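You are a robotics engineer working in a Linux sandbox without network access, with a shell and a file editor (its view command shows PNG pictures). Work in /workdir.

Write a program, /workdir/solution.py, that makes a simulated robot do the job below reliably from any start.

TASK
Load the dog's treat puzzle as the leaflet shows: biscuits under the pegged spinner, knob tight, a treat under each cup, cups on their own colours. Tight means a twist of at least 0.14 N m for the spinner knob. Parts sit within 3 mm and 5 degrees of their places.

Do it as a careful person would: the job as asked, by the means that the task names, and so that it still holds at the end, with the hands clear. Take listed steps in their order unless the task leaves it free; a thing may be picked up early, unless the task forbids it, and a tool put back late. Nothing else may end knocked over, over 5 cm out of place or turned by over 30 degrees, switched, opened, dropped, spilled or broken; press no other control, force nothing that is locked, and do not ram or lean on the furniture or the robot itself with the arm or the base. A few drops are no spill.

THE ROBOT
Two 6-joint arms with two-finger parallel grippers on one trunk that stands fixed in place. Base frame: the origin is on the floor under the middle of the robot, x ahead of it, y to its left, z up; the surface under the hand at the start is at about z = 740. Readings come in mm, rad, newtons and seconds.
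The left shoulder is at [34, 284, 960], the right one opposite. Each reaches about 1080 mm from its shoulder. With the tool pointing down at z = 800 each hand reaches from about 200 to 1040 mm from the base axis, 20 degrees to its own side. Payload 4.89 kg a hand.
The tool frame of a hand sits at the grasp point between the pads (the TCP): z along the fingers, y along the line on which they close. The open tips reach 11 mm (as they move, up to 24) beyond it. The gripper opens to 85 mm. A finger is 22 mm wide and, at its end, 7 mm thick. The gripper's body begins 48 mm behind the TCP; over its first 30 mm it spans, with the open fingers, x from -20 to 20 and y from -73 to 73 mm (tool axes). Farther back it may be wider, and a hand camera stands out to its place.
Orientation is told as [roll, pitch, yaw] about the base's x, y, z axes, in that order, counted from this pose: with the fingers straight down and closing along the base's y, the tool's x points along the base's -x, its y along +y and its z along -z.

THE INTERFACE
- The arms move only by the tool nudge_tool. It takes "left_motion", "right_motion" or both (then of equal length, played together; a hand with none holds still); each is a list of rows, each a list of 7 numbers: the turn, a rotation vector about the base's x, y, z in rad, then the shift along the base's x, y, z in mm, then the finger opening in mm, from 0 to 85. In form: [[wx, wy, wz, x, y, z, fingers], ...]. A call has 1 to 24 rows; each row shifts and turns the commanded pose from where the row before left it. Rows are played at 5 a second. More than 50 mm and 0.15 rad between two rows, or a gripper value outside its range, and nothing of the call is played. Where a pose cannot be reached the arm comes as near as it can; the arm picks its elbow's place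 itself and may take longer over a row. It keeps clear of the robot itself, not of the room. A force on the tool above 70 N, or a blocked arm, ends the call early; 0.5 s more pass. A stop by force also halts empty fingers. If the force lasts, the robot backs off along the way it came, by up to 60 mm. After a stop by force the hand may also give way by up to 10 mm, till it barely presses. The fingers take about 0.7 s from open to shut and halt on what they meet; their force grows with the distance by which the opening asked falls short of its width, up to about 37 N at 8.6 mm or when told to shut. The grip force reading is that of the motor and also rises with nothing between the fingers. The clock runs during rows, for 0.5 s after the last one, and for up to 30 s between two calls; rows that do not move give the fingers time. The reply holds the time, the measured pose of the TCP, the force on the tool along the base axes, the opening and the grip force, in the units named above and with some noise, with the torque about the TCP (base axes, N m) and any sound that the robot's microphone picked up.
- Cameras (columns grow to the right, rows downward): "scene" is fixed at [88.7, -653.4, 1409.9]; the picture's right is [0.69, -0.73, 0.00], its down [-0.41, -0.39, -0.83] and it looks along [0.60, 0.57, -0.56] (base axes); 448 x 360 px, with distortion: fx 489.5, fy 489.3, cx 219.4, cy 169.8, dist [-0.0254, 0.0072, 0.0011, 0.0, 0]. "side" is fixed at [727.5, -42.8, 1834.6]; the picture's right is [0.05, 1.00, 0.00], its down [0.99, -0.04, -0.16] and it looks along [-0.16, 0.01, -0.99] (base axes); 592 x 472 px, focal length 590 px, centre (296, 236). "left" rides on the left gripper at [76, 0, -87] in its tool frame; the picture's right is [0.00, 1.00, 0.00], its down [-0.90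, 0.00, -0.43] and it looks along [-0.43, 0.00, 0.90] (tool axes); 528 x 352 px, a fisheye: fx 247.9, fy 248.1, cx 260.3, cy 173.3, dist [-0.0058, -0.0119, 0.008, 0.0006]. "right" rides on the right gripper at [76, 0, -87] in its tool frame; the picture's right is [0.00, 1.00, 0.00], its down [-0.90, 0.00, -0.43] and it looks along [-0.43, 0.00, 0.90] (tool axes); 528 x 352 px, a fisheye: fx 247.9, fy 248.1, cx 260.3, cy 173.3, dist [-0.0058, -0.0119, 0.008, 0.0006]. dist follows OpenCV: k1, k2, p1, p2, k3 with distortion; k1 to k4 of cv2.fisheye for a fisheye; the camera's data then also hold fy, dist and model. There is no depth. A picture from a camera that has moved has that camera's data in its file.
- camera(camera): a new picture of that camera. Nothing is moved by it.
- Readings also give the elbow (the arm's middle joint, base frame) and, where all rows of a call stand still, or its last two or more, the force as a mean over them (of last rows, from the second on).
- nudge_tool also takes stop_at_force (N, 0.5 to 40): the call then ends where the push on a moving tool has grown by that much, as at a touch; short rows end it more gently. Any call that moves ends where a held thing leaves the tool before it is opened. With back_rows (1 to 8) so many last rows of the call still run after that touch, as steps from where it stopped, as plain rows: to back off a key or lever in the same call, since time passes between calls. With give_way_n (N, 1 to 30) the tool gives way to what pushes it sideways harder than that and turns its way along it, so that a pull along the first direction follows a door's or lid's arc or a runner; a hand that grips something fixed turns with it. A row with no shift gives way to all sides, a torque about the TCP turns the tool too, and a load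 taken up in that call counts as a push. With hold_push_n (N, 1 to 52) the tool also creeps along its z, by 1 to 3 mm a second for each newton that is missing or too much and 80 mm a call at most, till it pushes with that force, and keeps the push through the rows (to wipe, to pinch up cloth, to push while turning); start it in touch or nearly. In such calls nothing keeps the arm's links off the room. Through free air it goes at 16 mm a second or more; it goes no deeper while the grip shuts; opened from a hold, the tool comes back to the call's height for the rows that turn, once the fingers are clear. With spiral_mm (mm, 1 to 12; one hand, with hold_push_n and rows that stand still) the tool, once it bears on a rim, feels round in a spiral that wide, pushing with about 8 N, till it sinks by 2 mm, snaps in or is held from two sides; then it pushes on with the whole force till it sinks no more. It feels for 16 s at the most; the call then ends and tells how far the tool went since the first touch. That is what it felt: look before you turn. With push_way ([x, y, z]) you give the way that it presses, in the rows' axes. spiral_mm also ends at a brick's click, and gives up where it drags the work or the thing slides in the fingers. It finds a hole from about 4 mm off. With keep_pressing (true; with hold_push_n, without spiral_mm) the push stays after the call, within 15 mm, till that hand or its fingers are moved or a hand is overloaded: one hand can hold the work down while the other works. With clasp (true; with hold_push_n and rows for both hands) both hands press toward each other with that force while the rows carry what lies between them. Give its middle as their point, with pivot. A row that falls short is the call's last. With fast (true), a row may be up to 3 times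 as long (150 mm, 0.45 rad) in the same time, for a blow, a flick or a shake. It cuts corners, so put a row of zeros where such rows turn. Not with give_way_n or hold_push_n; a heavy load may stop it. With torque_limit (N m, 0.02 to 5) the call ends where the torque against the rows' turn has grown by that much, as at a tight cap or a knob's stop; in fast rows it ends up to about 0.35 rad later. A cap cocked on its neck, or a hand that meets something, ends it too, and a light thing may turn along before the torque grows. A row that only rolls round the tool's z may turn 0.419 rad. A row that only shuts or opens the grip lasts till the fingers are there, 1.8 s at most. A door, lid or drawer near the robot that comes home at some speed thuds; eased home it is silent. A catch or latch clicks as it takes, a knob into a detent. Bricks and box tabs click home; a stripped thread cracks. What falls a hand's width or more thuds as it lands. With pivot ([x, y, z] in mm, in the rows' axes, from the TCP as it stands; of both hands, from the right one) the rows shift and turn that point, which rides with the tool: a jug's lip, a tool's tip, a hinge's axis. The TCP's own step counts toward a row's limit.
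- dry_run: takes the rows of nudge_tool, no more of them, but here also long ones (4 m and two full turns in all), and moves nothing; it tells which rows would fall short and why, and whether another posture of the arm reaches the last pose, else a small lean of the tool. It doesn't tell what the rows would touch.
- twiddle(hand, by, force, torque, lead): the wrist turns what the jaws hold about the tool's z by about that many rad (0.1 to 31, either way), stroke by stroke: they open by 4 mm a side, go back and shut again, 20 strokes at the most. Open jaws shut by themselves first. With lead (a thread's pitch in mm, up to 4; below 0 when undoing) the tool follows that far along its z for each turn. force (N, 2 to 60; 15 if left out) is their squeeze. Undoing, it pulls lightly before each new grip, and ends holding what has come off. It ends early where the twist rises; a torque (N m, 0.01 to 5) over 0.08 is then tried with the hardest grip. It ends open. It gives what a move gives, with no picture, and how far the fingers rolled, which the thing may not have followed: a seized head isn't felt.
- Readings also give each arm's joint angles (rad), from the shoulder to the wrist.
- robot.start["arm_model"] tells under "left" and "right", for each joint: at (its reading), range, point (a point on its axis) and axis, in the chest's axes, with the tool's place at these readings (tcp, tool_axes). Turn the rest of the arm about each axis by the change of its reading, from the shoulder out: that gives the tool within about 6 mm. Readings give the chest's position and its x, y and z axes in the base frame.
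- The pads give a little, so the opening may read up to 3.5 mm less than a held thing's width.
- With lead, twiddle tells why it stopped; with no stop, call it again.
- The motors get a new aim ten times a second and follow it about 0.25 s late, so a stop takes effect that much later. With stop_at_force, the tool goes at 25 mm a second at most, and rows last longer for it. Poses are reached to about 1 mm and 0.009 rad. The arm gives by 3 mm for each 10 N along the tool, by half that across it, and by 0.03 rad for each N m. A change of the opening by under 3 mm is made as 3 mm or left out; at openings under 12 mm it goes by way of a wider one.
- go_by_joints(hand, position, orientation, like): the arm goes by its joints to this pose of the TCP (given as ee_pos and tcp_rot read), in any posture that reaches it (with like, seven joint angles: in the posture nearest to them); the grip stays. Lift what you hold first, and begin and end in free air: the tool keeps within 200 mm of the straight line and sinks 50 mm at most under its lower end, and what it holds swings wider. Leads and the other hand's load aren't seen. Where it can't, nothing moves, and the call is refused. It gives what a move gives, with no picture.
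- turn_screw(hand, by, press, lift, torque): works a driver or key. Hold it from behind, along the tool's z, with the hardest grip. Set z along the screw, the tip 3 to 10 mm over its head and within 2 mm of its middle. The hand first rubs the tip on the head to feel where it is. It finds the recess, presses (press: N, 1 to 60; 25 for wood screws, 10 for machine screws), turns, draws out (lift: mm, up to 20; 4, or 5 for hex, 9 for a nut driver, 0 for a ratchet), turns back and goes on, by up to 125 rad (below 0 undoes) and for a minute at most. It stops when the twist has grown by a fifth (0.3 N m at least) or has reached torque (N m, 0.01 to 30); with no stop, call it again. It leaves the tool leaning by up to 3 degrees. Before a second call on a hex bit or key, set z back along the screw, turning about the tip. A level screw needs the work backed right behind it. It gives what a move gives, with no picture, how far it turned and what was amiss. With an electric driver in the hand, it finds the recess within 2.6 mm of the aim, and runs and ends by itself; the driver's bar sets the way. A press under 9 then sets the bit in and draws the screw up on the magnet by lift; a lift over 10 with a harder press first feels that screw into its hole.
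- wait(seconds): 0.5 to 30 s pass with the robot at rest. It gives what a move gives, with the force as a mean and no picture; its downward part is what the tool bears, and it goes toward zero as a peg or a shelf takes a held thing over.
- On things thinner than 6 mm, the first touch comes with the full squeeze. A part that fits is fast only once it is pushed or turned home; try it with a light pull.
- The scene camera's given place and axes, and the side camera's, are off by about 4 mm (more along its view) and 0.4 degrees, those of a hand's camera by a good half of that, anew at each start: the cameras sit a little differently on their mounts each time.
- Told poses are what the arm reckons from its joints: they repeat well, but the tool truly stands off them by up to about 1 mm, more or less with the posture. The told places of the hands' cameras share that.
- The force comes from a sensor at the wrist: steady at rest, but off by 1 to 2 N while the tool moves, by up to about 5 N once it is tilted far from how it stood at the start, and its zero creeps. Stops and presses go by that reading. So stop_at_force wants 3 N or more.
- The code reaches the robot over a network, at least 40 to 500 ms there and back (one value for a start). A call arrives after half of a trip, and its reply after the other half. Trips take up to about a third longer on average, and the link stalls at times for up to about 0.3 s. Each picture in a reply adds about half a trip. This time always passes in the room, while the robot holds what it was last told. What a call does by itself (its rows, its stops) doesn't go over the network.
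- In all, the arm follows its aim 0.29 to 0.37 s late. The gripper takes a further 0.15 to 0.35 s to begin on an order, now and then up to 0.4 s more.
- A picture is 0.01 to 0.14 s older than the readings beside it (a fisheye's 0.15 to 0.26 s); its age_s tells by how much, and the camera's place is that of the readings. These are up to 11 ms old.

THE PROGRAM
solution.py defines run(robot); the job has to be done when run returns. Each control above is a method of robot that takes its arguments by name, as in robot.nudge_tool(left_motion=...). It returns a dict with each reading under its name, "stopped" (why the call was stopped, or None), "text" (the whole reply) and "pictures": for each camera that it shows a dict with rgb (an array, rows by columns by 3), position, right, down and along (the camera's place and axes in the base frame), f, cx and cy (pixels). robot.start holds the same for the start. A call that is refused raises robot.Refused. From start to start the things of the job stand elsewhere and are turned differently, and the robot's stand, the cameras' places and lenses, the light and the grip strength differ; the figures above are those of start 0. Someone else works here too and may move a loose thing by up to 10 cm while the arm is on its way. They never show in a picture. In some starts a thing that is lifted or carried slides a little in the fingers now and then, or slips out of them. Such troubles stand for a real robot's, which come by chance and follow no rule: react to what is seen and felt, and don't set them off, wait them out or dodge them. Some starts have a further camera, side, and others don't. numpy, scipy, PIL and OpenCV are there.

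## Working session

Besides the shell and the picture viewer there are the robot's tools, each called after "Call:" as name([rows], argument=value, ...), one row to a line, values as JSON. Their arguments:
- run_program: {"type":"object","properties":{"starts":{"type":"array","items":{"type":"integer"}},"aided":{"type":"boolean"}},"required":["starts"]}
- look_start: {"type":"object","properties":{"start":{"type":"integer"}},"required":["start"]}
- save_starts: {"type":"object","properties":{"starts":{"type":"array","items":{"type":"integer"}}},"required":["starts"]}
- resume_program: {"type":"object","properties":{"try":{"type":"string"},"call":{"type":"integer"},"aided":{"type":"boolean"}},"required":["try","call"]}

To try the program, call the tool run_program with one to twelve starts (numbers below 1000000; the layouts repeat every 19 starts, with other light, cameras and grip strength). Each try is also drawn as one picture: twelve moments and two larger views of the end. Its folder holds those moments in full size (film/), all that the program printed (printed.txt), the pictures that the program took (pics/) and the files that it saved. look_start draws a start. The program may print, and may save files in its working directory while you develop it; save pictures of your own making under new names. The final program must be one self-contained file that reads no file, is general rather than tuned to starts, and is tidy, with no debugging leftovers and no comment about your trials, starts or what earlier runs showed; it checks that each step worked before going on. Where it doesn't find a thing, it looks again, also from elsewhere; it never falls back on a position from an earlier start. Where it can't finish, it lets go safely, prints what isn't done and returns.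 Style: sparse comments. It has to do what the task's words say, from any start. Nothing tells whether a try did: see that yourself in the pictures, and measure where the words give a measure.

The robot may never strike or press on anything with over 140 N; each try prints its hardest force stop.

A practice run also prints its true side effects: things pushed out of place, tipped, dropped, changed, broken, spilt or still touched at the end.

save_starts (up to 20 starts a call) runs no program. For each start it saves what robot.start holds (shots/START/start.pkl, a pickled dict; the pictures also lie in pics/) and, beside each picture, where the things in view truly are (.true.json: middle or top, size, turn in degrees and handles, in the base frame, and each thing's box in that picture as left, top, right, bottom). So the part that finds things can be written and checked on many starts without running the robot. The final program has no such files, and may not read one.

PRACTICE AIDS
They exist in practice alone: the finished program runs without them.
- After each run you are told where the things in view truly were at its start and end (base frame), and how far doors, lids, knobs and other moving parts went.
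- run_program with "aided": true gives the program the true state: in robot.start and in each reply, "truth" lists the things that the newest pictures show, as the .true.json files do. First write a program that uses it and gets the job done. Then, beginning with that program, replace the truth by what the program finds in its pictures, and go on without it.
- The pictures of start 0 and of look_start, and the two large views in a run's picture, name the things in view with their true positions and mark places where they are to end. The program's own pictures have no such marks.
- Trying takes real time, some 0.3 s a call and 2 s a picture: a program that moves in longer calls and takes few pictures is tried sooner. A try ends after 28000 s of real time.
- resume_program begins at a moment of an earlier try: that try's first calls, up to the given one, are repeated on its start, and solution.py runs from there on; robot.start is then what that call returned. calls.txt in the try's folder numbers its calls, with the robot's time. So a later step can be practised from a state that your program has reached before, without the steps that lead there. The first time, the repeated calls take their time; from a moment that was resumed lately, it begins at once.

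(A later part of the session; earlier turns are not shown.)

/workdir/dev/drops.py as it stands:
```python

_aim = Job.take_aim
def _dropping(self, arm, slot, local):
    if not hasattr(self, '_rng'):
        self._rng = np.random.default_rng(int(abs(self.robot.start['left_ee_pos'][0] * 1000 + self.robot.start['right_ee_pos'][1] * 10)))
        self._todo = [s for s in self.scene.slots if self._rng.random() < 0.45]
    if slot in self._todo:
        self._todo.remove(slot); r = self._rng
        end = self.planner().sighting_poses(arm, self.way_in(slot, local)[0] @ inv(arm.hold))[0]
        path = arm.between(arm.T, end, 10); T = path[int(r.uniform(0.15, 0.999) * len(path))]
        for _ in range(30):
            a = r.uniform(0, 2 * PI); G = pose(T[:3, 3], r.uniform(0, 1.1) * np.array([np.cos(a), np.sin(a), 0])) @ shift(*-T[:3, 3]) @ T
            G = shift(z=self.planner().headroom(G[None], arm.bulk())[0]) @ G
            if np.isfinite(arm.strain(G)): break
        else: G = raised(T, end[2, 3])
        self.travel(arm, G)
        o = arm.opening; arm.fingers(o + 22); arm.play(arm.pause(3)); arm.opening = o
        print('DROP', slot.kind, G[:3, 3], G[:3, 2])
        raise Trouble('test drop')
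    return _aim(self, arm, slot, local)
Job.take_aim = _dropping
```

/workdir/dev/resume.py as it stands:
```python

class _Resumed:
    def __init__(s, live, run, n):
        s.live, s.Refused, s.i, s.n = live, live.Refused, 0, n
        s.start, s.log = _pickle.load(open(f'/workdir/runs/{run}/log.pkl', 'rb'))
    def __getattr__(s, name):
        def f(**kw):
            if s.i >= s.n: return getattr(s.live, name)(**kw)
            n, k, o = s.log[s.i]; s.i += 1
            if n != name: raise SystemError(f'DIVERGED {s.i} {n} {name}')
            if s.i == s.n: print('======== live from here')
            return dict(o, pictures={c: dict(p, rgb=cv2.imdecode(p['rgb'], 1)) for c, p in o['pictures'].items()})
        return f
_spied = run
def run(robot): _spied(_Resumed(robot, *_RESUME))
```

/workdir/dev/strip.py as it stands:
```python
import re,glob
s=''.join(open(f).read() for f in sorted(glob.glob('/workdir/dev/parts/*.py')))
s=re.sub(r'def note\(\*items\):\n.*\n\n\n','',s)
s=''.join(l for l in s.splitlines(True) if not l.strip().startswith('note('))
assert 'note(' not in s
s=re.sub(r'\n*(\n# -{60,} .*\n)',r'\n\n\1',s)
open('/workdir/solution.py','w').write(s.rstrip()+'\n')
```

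Call:
run_program(starts=[73,2087,2072,2009,2045,1029,2099,2041], aided=true)

```text
start 73: the program ran to its end; ended at 794 s after 363 calls; force stops 0; side effects: none; picture: runs/035_start73/film.png
truly, at the start (base frame, mm): treat puzzle base middle [790.0, 10.0, 775.0], turned -90.0 degrees; bone biscuit middle [645.0, -8.0, 756.0], turned 32.0 degrees; bone biscuit middle [615.0, 228.0, 750.0], turned 77.0 degrees; bone spinner middle [838.0, 309.0, 755.0], turned -79.0 degrees; lock peg middle [902.0, -242.0, 772.0], turned 25.0 degrees; round treat middle [746.0, -169.0, 756.0], turned 162.0 degrees; red paw cup middle [725.0, -363.0, 766.0], turned -121.0 degrees; round treat middle [653.0, -321.0, 756.0], turned 160.0 degrees; orange paw cup middle [824.0, -190.0, 766.0], turned 36.0 degrees; round treat middle [670.0, -86.0, 756.0], turned -32.0 degrees; blue paw cup middle [869.0, -360.0, 766.0], turned -46.0 degrees; spinner knob middle [918.0, 19.0, 759.0], turned 98.0 degrees; grey feeding mat middle [780.0, 10.0, 754.0], turned -90.0 degrees
truly, at the end (base frame, mm): treat puzzle base middle [790.0, 10.0, 775.0], turned -90.0 degrees; bone biscuit middle [790.0, 106.0, 766.0], turned 0.0 degrees; bone biscuit middle [790.0, -6.0, 766.0], turned 0.0 degrees; bone spinner middle [790.0, 50.0, 783.0], turned -89.0 degrees; lock peg middle [790.0, 17.0, 787.0], turned 112.0 degrees; round treat middle [845.0, -88.0, 784.0], turned -176.0 degrees; red paw cup middle [735.0, -87.0, 794.0], turned -90.0 degrees; round treat middle [735.0, -89.0, 784.0], turned 176.0 degrees; orange paw cup middle [790.0, -88.0, 794.0], turned -90.0 degrees; round treat middle [790.0, -88.0, 784.0], turned -32.0 degrees; blue paw cup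 middle [846.0, -88.0, 794.0], turned -90.0 degrees; spinner knob middle [790.0, 50.0, 802.0], turned 42.0 degrees
The puzzle is loaded.
calls 363 pics 102

start 2087: the program ran to its end; ended at 818 s after 384 calls; force stops 0; side effects: none; picture: runs/035_start2087/film.png
truly, at the start (base frame, mm): treat puzzle base middle [790.0, 10.0, 775.0], turned -90.0 degrees; bone biscuit middle [645.0, -8.0, 756.0], turned 32.0 degrees; bone biscuit middle [615.0, 228.0, 750.0], turned 77.0 degrees; bone spinner middle [838.0, 309.0, 755.0], turned -79.0 degrees; lock peg middle [902.0, -242.0, 772.0], turned 25.0 degrees; round treat middle [746.0, -169.0, 756.0], turned 162.0 degrees; red paw cup middle [725.0, -363.0, 766.0], turned -121.0 degrees; round treat middle [653.0, -321.0, 756.0], turned 160.0 degrees; orange paw cup middle [824.0, -190.0, 766.0], turned 36.0 degrees; round treat middle [670.0, -86.0, 756.0], turned -32.0 degrees; blue paw cup middle [869.0, -360.0, 766.0], turned -46.0 degrees; spinner knob middle [918.0, 19.0, 759.0], turned 98.0 degrees; grey feeding mat middle [780.0, 10.0, 754.0], turned -90.0 degrees
truly, at the end (base frame, mm): treat puzzle base middle [790.0, 10.0, 775.0], turned -90.0 degrees; bone biscuit middle [791.0, 106.0, 766.0], turned -1.0 degrees; bone biscuit middle [789.0, -6.0, 766.0], turned 0.0 degrees; bone spinner middle [791.0, 49.0, 783.0], turned -90.0 degrees; lock peg middle [791.0, 17.0, 787.0], turned 114.0 degrees; round treat middle [845.0, -88.0, 784.0], turned 116.0 degrees; red paw cup middle [735.0, -89.0, 794.0], turned -90.0 degrees; round treat middle [734.0, -88.0, 784.0], turned 177.0 degrees; orange paw cup middle [790.0, -87.0, 794.0], turned -89.0 degrees; round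 treat middle [790.0, -87.0, 784.0], turned -28.0 degrees; blue paw cup middle [846.0, -88.0, 794.0], turned -91.0 degrees; spinner knob middle [790.0, 50.0, 802.0], turned 46.0 degrees
The puzzle is loaded.
calls 384 pics 107

start 2072: the program ran to its end; ended at 966 s after 411 calls; force stops 0; side effects: none; picture: runs/035_start2072/film.png
truly, at the start (base frame, mm): treat puzzle base middle [835.0, 133.0, 775.0], turned -89.0 degrees; bone biscuit middle [685.0, 126.0, 756.0], turned 151.0 degrees; bone biscuit middle [714.0, 430.0, 756.0], turned -138.0 degrees; bone spinner middle [867.0, 468.0, 755.0], turned -166.0 degrees; lock peg middle [900.0, -228.0, 772.0], turned 59.0 degrees; round treat middle [748.0, -234.0, 756.0], turned 119.0 degrees; red paw cup middle [917.0, -120.0, 766.0], turned 41.0 degrees; round treat middle [771.0, -165.0, 756.0], turned 39.0 degrees; orange paw cup middle [668.0, -146.0, 762.0], turned 114.0 degrees; round treat middle [945.0, -228.0, 756.0], turned 114.0 degrees; blue paw cup middle [837.0, -230.0, 766.0], turned -2.0 degrees; spinner knob middle [696.0, 485.0, 759.0], turned -107.0 degrees
truly, at the end (base frame, mm): treat puzzle base middle [835.0, 133.0, 775.0], turned -89.0 degrees; bone biscuit middle [834.0, 229.0, 766.0], turned 1.0 degrees; bone biscuit middle [836.0, 117.0, 766.0], turned -179.0 degrees; bone spinner middle [834.0, 173.0, 783.0], turned 92.0 degrees; lock peg middle [836.0, 140.0, 787.0], turned 140.0 degrees; round treat middle [893.0, 37.0, 784.0], turned -172.0 degrees; red paw cup middle [783.0, 34.0, 794.0], turned -88.0 degrees; round treat middle [838.0, 35.0, 784.0], turned 48.0 degrees; orange paw cup middle [837.0, 35.0, 794.0], turned -89.0 degrees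; round treat middle [782.0, 32.0, 784.0], turned 162.0 degrees; blue paw cup middle [893.0, 36.0, 794.0], turned -88.0 degrees; spinner knob middle [834.0, 173.0, 802.0], turned 157.0 degrees
The puzzle is loaded.
calls 411 pics 117

start 2009: the program ran to its end; ended at 886 s after 363 calls; force stops 0; side effects: none; picture: runs/035_start2009/film.png
truly, at the start (base frame, mm): treat puzzle base middle [690.0, -90.0, 775.0], turned -90.0 degrees; bone biscuit middle [791.0, 114.0, 756.0], turned 97.0 degrees; bone biscuit middle [618.0, 237.0, 756.0], turned -33.0 degrees; bone spinner middle [735.0, 234.0, 755.0], turned -128.0 degrees; lock peg middle [759.0, -312.0, 772.0], turned -104.0 degrees; round treat middle [821.0, -192.0, 756.0], turned 19.0 degrees; red paw cup middle [623.0, -321.0, 766.0], turned 105.0 degrees; round treat middle [596.0, -483.0, 750.0], turned -1.0 degrees; orange paw cup middle [752.0, -415.0, 766.0], turned 96.0 degrees; round treat middle [561.0, -115.0, 756.0], turned -113.0 degrees; blue paw cup middle [550.0, -195.0, 766.0], turned 91.0 degrees; spinner knob middle [571.0, 177.0, 759.0], turned 45.0 degrees; grey feeding mat middle [680.0, -90.0, 754.0], turned -90.0 degrees
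truly, at the end (base frame, mm): treat puzzle base middle [690.0, -90.0, 775.0], turned -90.0 degrees; bone biscuit middle [690.0, 6.0, 766.0], turned 0.0 degrees; bone biscuit middle [690.0, -106.0, 766.0], turned -179.0 degrees; bone spinner middle [690.0, -50.0, 783.0], turned 90.0 degrees; lock peg middle [689.0, -82.0, 787.0], turned -12.0 degrees; round treat middle [745.0, -187.0, 784.0], turned 33.0 degrees; red paw cup middle [634.0, -187.0, 794.0], turned -90.0 degrees; round treat middle [633.0, -187.0, 784.0], turned 27.0 degrees; orange paw cup middle [691.0, -188.0, 794.0], turned -90.0 degrees; round treat middle [690.0, -188.0, 784.0], turned -123.0 degrees; blue paw cup middle [746.0, -189.0, 794.0], turned -90.0 degrees; spinner knob middle [690.0, -50.0, 802.0], turned -40.0 degrees
The puzzle is loaded.
calls 363 pics 108

start 2045: the program ran to its end; ended at 768 s after 357 calls; force stops 0; side effects: none; picture: runs/035_start2045/film.png
truly, at the start (base frame, mm): treat puzzle base middle [690.0, 10.0, 775.0], turned -90.0 degrees; bone biscuit middle [709.0, 189.0, 756.0], turned -38.0 degrees; bone biscuit middle [540.0, 372.0, 756.0], turned -54.0 degrees; bone spinner middle [820.0, 307.0, 755.0], turned 174.0 degrees; lock peg middle [808.0, 87.0, 772.0], turned -38.0 degrees; round treat middle [677.0, -178.0, 756.0], turned -62.0 degrees; red paw cup middle [684.0, -248.0, 766.0], turned 81.0 degrees; round treat middle [605.0, -338.0, 756.0], turned 31.0 degrees; orange paw cup middle [525.0, -260.0, 764.0], turned 151.0 degrees; round treat middle [757.0, -328.0, 756.0], turned 61.0 degrees; blue paw cup middle [526.0, -1.0, 764.0], turned -109.0 degrees; spinner knob middle [550.0, 131.0, 759.0], turned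 -30.0 degrees; grey feeding mat middle [680.0, 10.0, 754.0], turned -90.0 degrees; treat puzzle leaflet middle [951.0, 3.0, 873.0], turned -87.0 degrees
truly, at the end (base frame, mm): treat puzzle base middle [690.0, 10.0, 775.0], turned -90.0 degrees; bone biscuit middle [690.0, 106.0, 766.0], turned 179.0 degrees; bone biscuit middle [690.0, -6.0, 766.0], turned -179.0 degrees; bone spinner middle [690.0, 50.0, 783.0], turned 90.0 degrees; lock peg middle [690.0, 18.0, 787.0], turned -113.0 degrees; round treat middle [744.0, -88.0, 784.0], turned -64.0 degrees; red paw cup middle [636.0, -89.0, 794.0], turned -90.0 degrees; round treat middle [635.0, -89.0, 784.0], turned -179.0 degrees; orange paw cup middle [689.0, -89.0, 794.0], turned -91.0 degrees; round treat middle [689.0, -88.0, 784.0], turned 76.0 degrees; blue paw cup middle [746.0, -87.0, 794.0], turned -90.0 degrees; spinner knob middle [690.0, 50.0, 802.0], turned -31.0 degrees
The puzzle is loaded.
calls 357 pics 103

start 1029: the program ran to its end; ended at 891 s after 367 calls; force stops 0; side effects: none; picture: runs/035_start1029/film.png
truly, at the start (base frame, mm): treat puzzle base middle [841.0, 3.0, 775.0], turned -90.0 degrees; bone biscuit middle [791.0, 231.0, 756.0], turned -165.0 degrees; bone biscuit middle [956.0, 314.0, 756.0], turned -130.0 degrees; bone spinner middle [679.0, 214.0, 754.0], turned -92.0 degrees; lock peg middle [963.0, 134.0, 772.0], turned 178.0 degrees; round treat middle [687.0, -294.0, 756.0], turned 180.0 degrees; red paw cup middle [702.0, -102.0, 766.0], turned 72.0 degrees; round treat middle [902.0, -206.0, 756.0], turned -113.0 degrees; orange paw cup middle [717.0, -362.0, 766.0], turned 162.0 degrees; round treat middle [721.0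, -10.0, 756.0], turned 37.0 degrees; blue paw cup middle [929.0, -327.0, 766.0], turned 35.0 degrees; spinner knob middle [713.0, 93.0, 759.0], turned 13.0 degrees; grey feeding mat middle [831.0, 3.0, 754.0], turned -90.0 degrees
truly, at the end (base frame, mm): treat puzzle base middle [840.0, 3.0, 775.0], turned -90.0 degrees; bone biscuit middle [840.0, 98.0, 766.0], turned 178.0 degrees; bone biscuit middle [841.0, -13.0, 766.0], turned 180.0 degrees; bone spinner middle [840.0, 43.0, 783.0], turned -90.0 degrees; lock peg middle [841.0, 11.0, 787.0], turned 95.0 degrees; round treat middle [784.0, -94.0, 784.0], turned -174.0 degrees; red paw cup middle [786.0, -95.0, 794.0], turned -90.0 degrees; round treat middle [895.0, -96.0, 784.0], turned -138.0 degrees; orange paw cup middle [841.0, -95.0, 794.0], turned -90.0 degrees; round treat middle [841.0, -94.0, 784.0], turned 30.0 degrees; blue paw cup middle [895.0, -96.0, 794.0], turned -89.0 degrees; spinner knob middle [841.0, 43.0, 802.0], turned -48.0 degrees
The puzzle is loaded.
calls 367 pics 108

start 2099: the program ran to its end; ended at 783 s after 358 calls; force stops 0; side effects: none; picture: runs/035_start2099/film.png
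truly, at the start (base frame, mm): treat puzzle base middle [797.0, 26.0, 775.0], turned -89.0 degrees; bone biscuit middle [652.0, 182.0, 756.0], turned -70.0 degrees; bone biscuit middle [630.0, 251.0, 753.0], turned -125.0 degrees; bone spinner middle [774.0, 346.0, 755.0], turned 156.0 degrees; lock peg middle [654.0, -22.0, 772.0], turned -41.0 degrees; round treat middle [825.0, -240.0, 756.0], turned 110.0 degrees; red paw cup middle [654.0, -295.0, 766.0], turned 56.0 degrees; round treat middle [854.0, -303.0, 756.0], turned -23.0 degrees; orange paw cup middle [925.0, -239.0, 766.0], turned -54.0 degrees; round treat middle [732.0, -165.0, 756.0], turned 77.0 degrees; blue paw cup middle [634.0, 30.0, 764.0], turned 11.0 degrees; spinner knob middle [729.0, 242.0, 759.0], turned -129.0 degrees; grey feeding mat middle [787.0, 26.0, 754.0], turned -89.0 degrees
truly, at the end (base frame, mm): treat puzzle base middle [797.0, 26.0, 775.0], turned -89.0 degrees; bone biscuit middle [795.0, 120.0, 766.0], turned 178.0 degrees; bone biscuit middle [798.0, 9.0, 766.0], turned -179.0 degrees; bone spinner middle [797.0, 66.0, 783.0], turned 91.0 degrees; lock peg middle [797.0, 34.0, 787.0], turned -81.0 degrees; round treat middle [798.0, -72.0, 784.0], turned 126.0 degrees; red paw cup middle [745.0, -73.0, 794.0], turned -89.0 degrees; round treat middle [744.0, -73.0, 784.0], turned -2.0 degrees; orange paw cup middle [799.0, -72.0, 794.0], turned -90.0 degrees; round treat middle [853.0, -71.0, 784.0], turned 88.0 degrees; blue paw cup middle [854.0, -71.0, 794.0], turned -89.0 degrees; spinner knob middle [797.0, 66.0, 802.0], turned -88.0 degrees
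The puzzle is loaded.
calls 358 pics 106

start 2041: the program ran to its end; ended at 932 s after 349 calls; force stops 0; side effects: none; picture: runs/035_start2041/film.png
truly, at the start (base frame, mm): treat puzzle base middle [792.0, -4.0, 775.0], turned -175.0 degrees; bone biscuit middle [702.0, 212.0, 756.0], turned 58.0 degrees; bone biscuit middle [678.0, 302.0, 754.0], turned -108.0 degrees; bone spinner middle [929.0, 274.0, 755.0], turned -102.0 degrees; lock peg middle [952.0, -306.0, 772.0], turned -31.0 degrees; round treat middle [694.0, -128.0, 756.0], turned 177.0 degrees; red paw cup middle [881.0, -205.0, 766.0], turned 0.0 degrees; round treat middle [883.0, -419.0, 756.0], turned 9.0 degrees; orange paw cup middle [829.0, -330.0, 766.0], turned 161.0 degrees; round treat middle [885.0, -365.0, 756.0], turned 144.0 degrees; blue paw cup middle [680.0, -427.0, 762.0], turned -69.0 degrees; spinner knob middle [794.0, 289.0, 759.0], turned 144.0 degrees
truly, at the end (base frame, mm): treat puzzle base middle [792.0, -4.0, 775.0], turned -175.0 degrees; bone biscuit middle [886.0, 4.0, 766.0], turned 97.0 degrees; bone biscuit middle [776.0, -6.0, 766.0], turned -84.0 degrees; bone spinner middle [832.0, -1.0, 783.0], turned -175.0 degrees; lock peg middle [800.0, -4.0, 787.0], turned -25.0 degrees; round treat middle [700.0, -68.0, 784.0], turned 102.0 degrees; red paw cup middle [690.0, 41.0, 794.0], turned -175.0 degrees; round treat middle [689.0, 43.0, 784.0], turned 43.0 degrees; orange paw cup middle [694.0, -13.0, 794.0], turned -175.0 degrees; round treat middle [696.0, -15.0, 784.0], turned 174.0 degrees; blue paw cup middle [700.0, -68.0, 794.0], turned -175.0 degrees; spinner knob middle [832.0, 0.0, 802.0], turned 130.0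 degrees
The puzzle is loaded.
calls 349 pics 108
```

```bash
cd /workdir; ls runs | tail -20; grep -E '^centre|off treat|Trying' runs/035_*/notes.txt | head -80
```

```text
029_start69
029_start70
029_start71
029_start72
029_start73
029_start74
029_start75
029_start76
029_start77
029_start78
029_start79
029_start80
035_start1029
035_start2009
035_start2041
035_start2045
035_start2072
035_start2087
035_start2099
035_start73
runs/035_start1029/notes.txt:off treat [0.47 0.11] 1.38 0.0
runs/035_start1029/notes.txt:off treat [-0.41  0.41] -8.73 0.0
runs/035_start1029/notes.txt:off treat [-0.35 -0.6 ] 4.47 0.0
runs/035_start1029/notes.txt:Trying again: the orange has slid in the fingers
runs/035_start1029/notes.txt:Trying again: the red has slid in the fingers
runs/035_start2009/notes.txt:off treat [-1.14 -0.33] -1.07 0.0
runs/035_start2009/notes.txt:Trying again: no way to get at the treat
runs/035_start2009/notes.txt:off treat [-1.05 -0.16] -7.83 0.0
runs/035_start2009/notes.txt:off treat [ 0.37 -0.15] 2.79 0.0
runs/035_start2009/notes.txt:off treat [-1.26 -1.93] 27.12 0.0
runs/035_start2009/notes.txt:Trying again: no way to get at the treat
runs/035_start2009/notes.txt:off treat [-1.44 -2.28] 1.94 0.0
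runs/035_start2009/notes.txt:Trying again: no way to get at the treat
runs/035_start2009/notes.txt:off treat [-1.47 -1.84] 13.81 0.0
runs/035_start2009/notes.txt:Trying again: no way to get at the treat
runs/035_start2009/notes.txt:off treat [-1.25 -2.13] 8.63 0.0
runs/035_start2009/notes.txt:Trying again: no way to get at the treat
runs/035_start2009/notes.txt:off treat [-1.27 -1.86] 7.09 0.0
runs/035_start2041/notes.txt:off treat [ 0.01 -0.43] -2.28 0.0
runs/035_start2041/notes.txt:off treat [-0.66  0.86] -13.79 0.0
runs/035_start2041/notes.txt:Trying again: no way to get at the treat
runs/035_start2041/notes.txt:off treat [-0.53  0.78] -3.73 0.0
runs/035_start2041/notes.txt:off treat [ 0.49 -1.37] 0.43 0.0
runs/035_start2041/notes.txt:Trying again: no way to get at the treat
runs/035_start2041/notes.txt:off treat [ 0.67 -1.14] 0.94 0.0
runs/035_start2041/notes.txt:Trying again: no way to get at the treat
runs/035_start2041/notes.txt:off treat [ 0.39 -1.45] 3.67 0.0
runs/035_start2041/notes.txt:Trying again: no way to get at the treat
runs/035_start2041/notes.txt:off treat [ 0.57 -1.16] 1.59 0.0
runs/035_start2045/notes.txt:off treat [1.24 1.73] -0.32 0.0
runs/035_start2045/notes.txt:centre [-0.01  0.   26.82] [ 0. -0. -1.] [ 0.03  0.18 -0.25] 19.2 1.2
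runs/035_start2045/notes.txt:off treat [-0.19 -0.55] 15.14 0.0
runs/035_start2045/notes.txt:off treat [-0.8  -0.77] 2.8 0.0
runs/035_start2045/notes.txt:centre [-0.    0.   26.82] [ 0. -0. -1.] [ 0.05  0.24 -0.07] 19.6 0.1
runs/035_start2045/notes.txt:off treat [-0.51 -0.42] 1.2 0.0
runs/035_start2045/notes.txt:Trying again: the treat has moved
runs/035_start2045/notes.txt:off treat [ 0.59 -0.33] -0.94 0.0
runs/035_start2072/notes.txt:Trying again: the treat slipped out
runs/035_start2072/notes.txt:off treat [-2.05  1.05] -6.65 0.0
runs/035_start2072/notes.txt:Trying again: no way to get at the treat
runs/035_start2072/notes.txt:off treat [-2.05  1.08] -5.63 0.0
runs/035_start2072/notes.txt:Trying again: no way to get at the treat
runs/035_start2072/notes.txt:off treat [-2.16  0.93] 18.29 0.0
runs/035_start2072/notes.txt:centre [-6.6   3.57 26.82] [ 0.  0. -1.] [-0.13 -0.25  0.19] 19.5 1.3
runs/035_start2072/notes.txt:off treat [-0.6  -0.03] -3.0 0.0
runs/035_start2072/notes.txt:off treat [0.03 1.49] 9.73 0.0
runs/035_start2072/notes.txt:centre [-0.01 -0.   26.82] [ 0.  0. -1.] [0.42 0.51 0.02] 20.1 0.7
runs/035_start2072/notes.txt:off treat [-0.07  0.18] -14.0 0.0
runs/035_start2072/notes.txt:Trying again: the treat has slid in the fingers
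runs/035_start2072/notes.txt:off treat [ 0.75 -0.5 ] -9.22 0.0
runs/035_start2087/notes.txt:off treat [ 0.16 -1.85] -1.65 0.0
runs/035_start2087/notes.txt:centre [-0.01 -0.   26.82] [ 0.  0. -1.] [ 0.    0.36 -0.16] 19.6 1.2
runs/035_start2087/notes.txt:off treat [-0.03 -0.19] 5.14 0.0
runs/035_start2087/notes.txt:off treat [ 1.13 -0.19] -2.94 0.0
runs/035_start2087/notes.txt:centre [-0.01 -0.   26.82] [ 0.  0. -1.] [0.15 1.3  0.65] 19.6 1.3
runs/035_start2087/notes.txt:off treat [-1.    0.07] -7.15 0.0
runs/035_start2087/notes.txt:off treat [ 0.81 -1.11] 7.1 0.0
runs/035_start2087/notes.txt:centre [-0.01 -0.   26.82] [ 0.  0. -1.] [-0.79 -0.41 -0.48] 19.6 1.5
runs/035_start2087/notes.txt:off treat [ 0.61 -0.75] 3.27 0.0
runs/035_start2099/notes.txt:Trying again: the fingers met something beside the spinner
runs/035_start2099/notes.txt:off treat [-0.94 -1.33] -10.69 0.0
runs/035_start2099/notes.txt:centre [-0.01 -0.01 25.32] [ 0.  0. -1.] [0.25 0.67 0.06] 19.6 0.4
runs/035_start2099/notes.txt:off treat [-0.51 -0.66] 4.76 0.0
runs/035_start2099/notes.txt:off treat [ 0.23 -0.44] -9.41 0.0
runs/035_start2099/notes.txt:off treat [ 1.08 -0.63] -1.15 0.0
runs/035_start2099/notes.txt:centre [-0.01 -0.01 25.32] [ 0.  0. -1.] [-0.28 -0.29  0.15] 19.6 1.6
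runs/035_start2099/notes.txt:off treat [0.18 0.21] 8.32 0.0
runs/035_start73/notes.txt:off treat [ 1.13 -0.76] 5.78 0.0
runs/035_start73/notes.txt:centre [-0.01  0.   26.82] [ 0. -0. -1.] [0.45 0.2  0.13] 19.5 0.6
runs/035_start73/notes.txt:off treat [-0.29  0.3 ] 5.56 0.0
runs/035_start73/notes.txt:off treat [-0.38 -0.44] -0.01 0.0
runs/035_start73/notes.txt:off treat [0.8  0.03] 12.61 0.0
```

```bash
cd /workdir; cat dev/build.sh; wc -l dev/parts/*; ls dev
```

```text
#!/bin/bash
cd /workdir/dev
if [ "$1" = final ]; then python strip.py
elif [ "$1" = resume ]; then (cat parts/*.py debug.py resume.py; echo "_RESUME = ('$2', $3)") > ../solution.py
elif [ "$1" = drops ]; then cat parts/*.py debug.py drops.py > ../solution.py
else cat parts/*.py debug.py > ../solution.py; fi
python -c "import ast;ast.parse(open('/workdir/solution.py').read())"; wc -l ../solution.py
   98 dev/parts/a_geom.py
  107 dev/parts/b_models.py
  315 dev/parts/c_vision.py
  142 dev/parts/d_arm.py
  235 dev/parts/e_world.py
  205 dev/parts/f_plan.py
  491 dev/parts/g_job.py
 1593 total
build.sh
cam0.py
collect.py
data
debug.py
drops.py
ed.py
eng.py
exp1.py
exp2.py
exp3.py
fin.py
hold.pkl
lib0.py
meas.py
mont.py
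off.py
p.sh
parts
pics.py
pics2.py
px.pkl
px2.pkl
px2.py
px3.py
px4.py
replay.py
resume.py
rp.py
runv.py
strip.py
t1.py
t10.py
t11.py
t12.py
t13.py
t14.py
t15.py
t16.py
t17.py
t18.out
t18.py
t19.py
t2.py
t20.py
t21.py
t22.py
t23.py
t24.py
t25.py
t26.py
t27.py
t28.py
t29.py
t3.py
t30.py
t31.py
t32.py
t33.py
t34.py
t35.py
t36.py
t37.py
t38.py
t39.py
t4.py
t40.py
t5.py
t6.py
t7.py
t8.py
t9.py
truth.py
```

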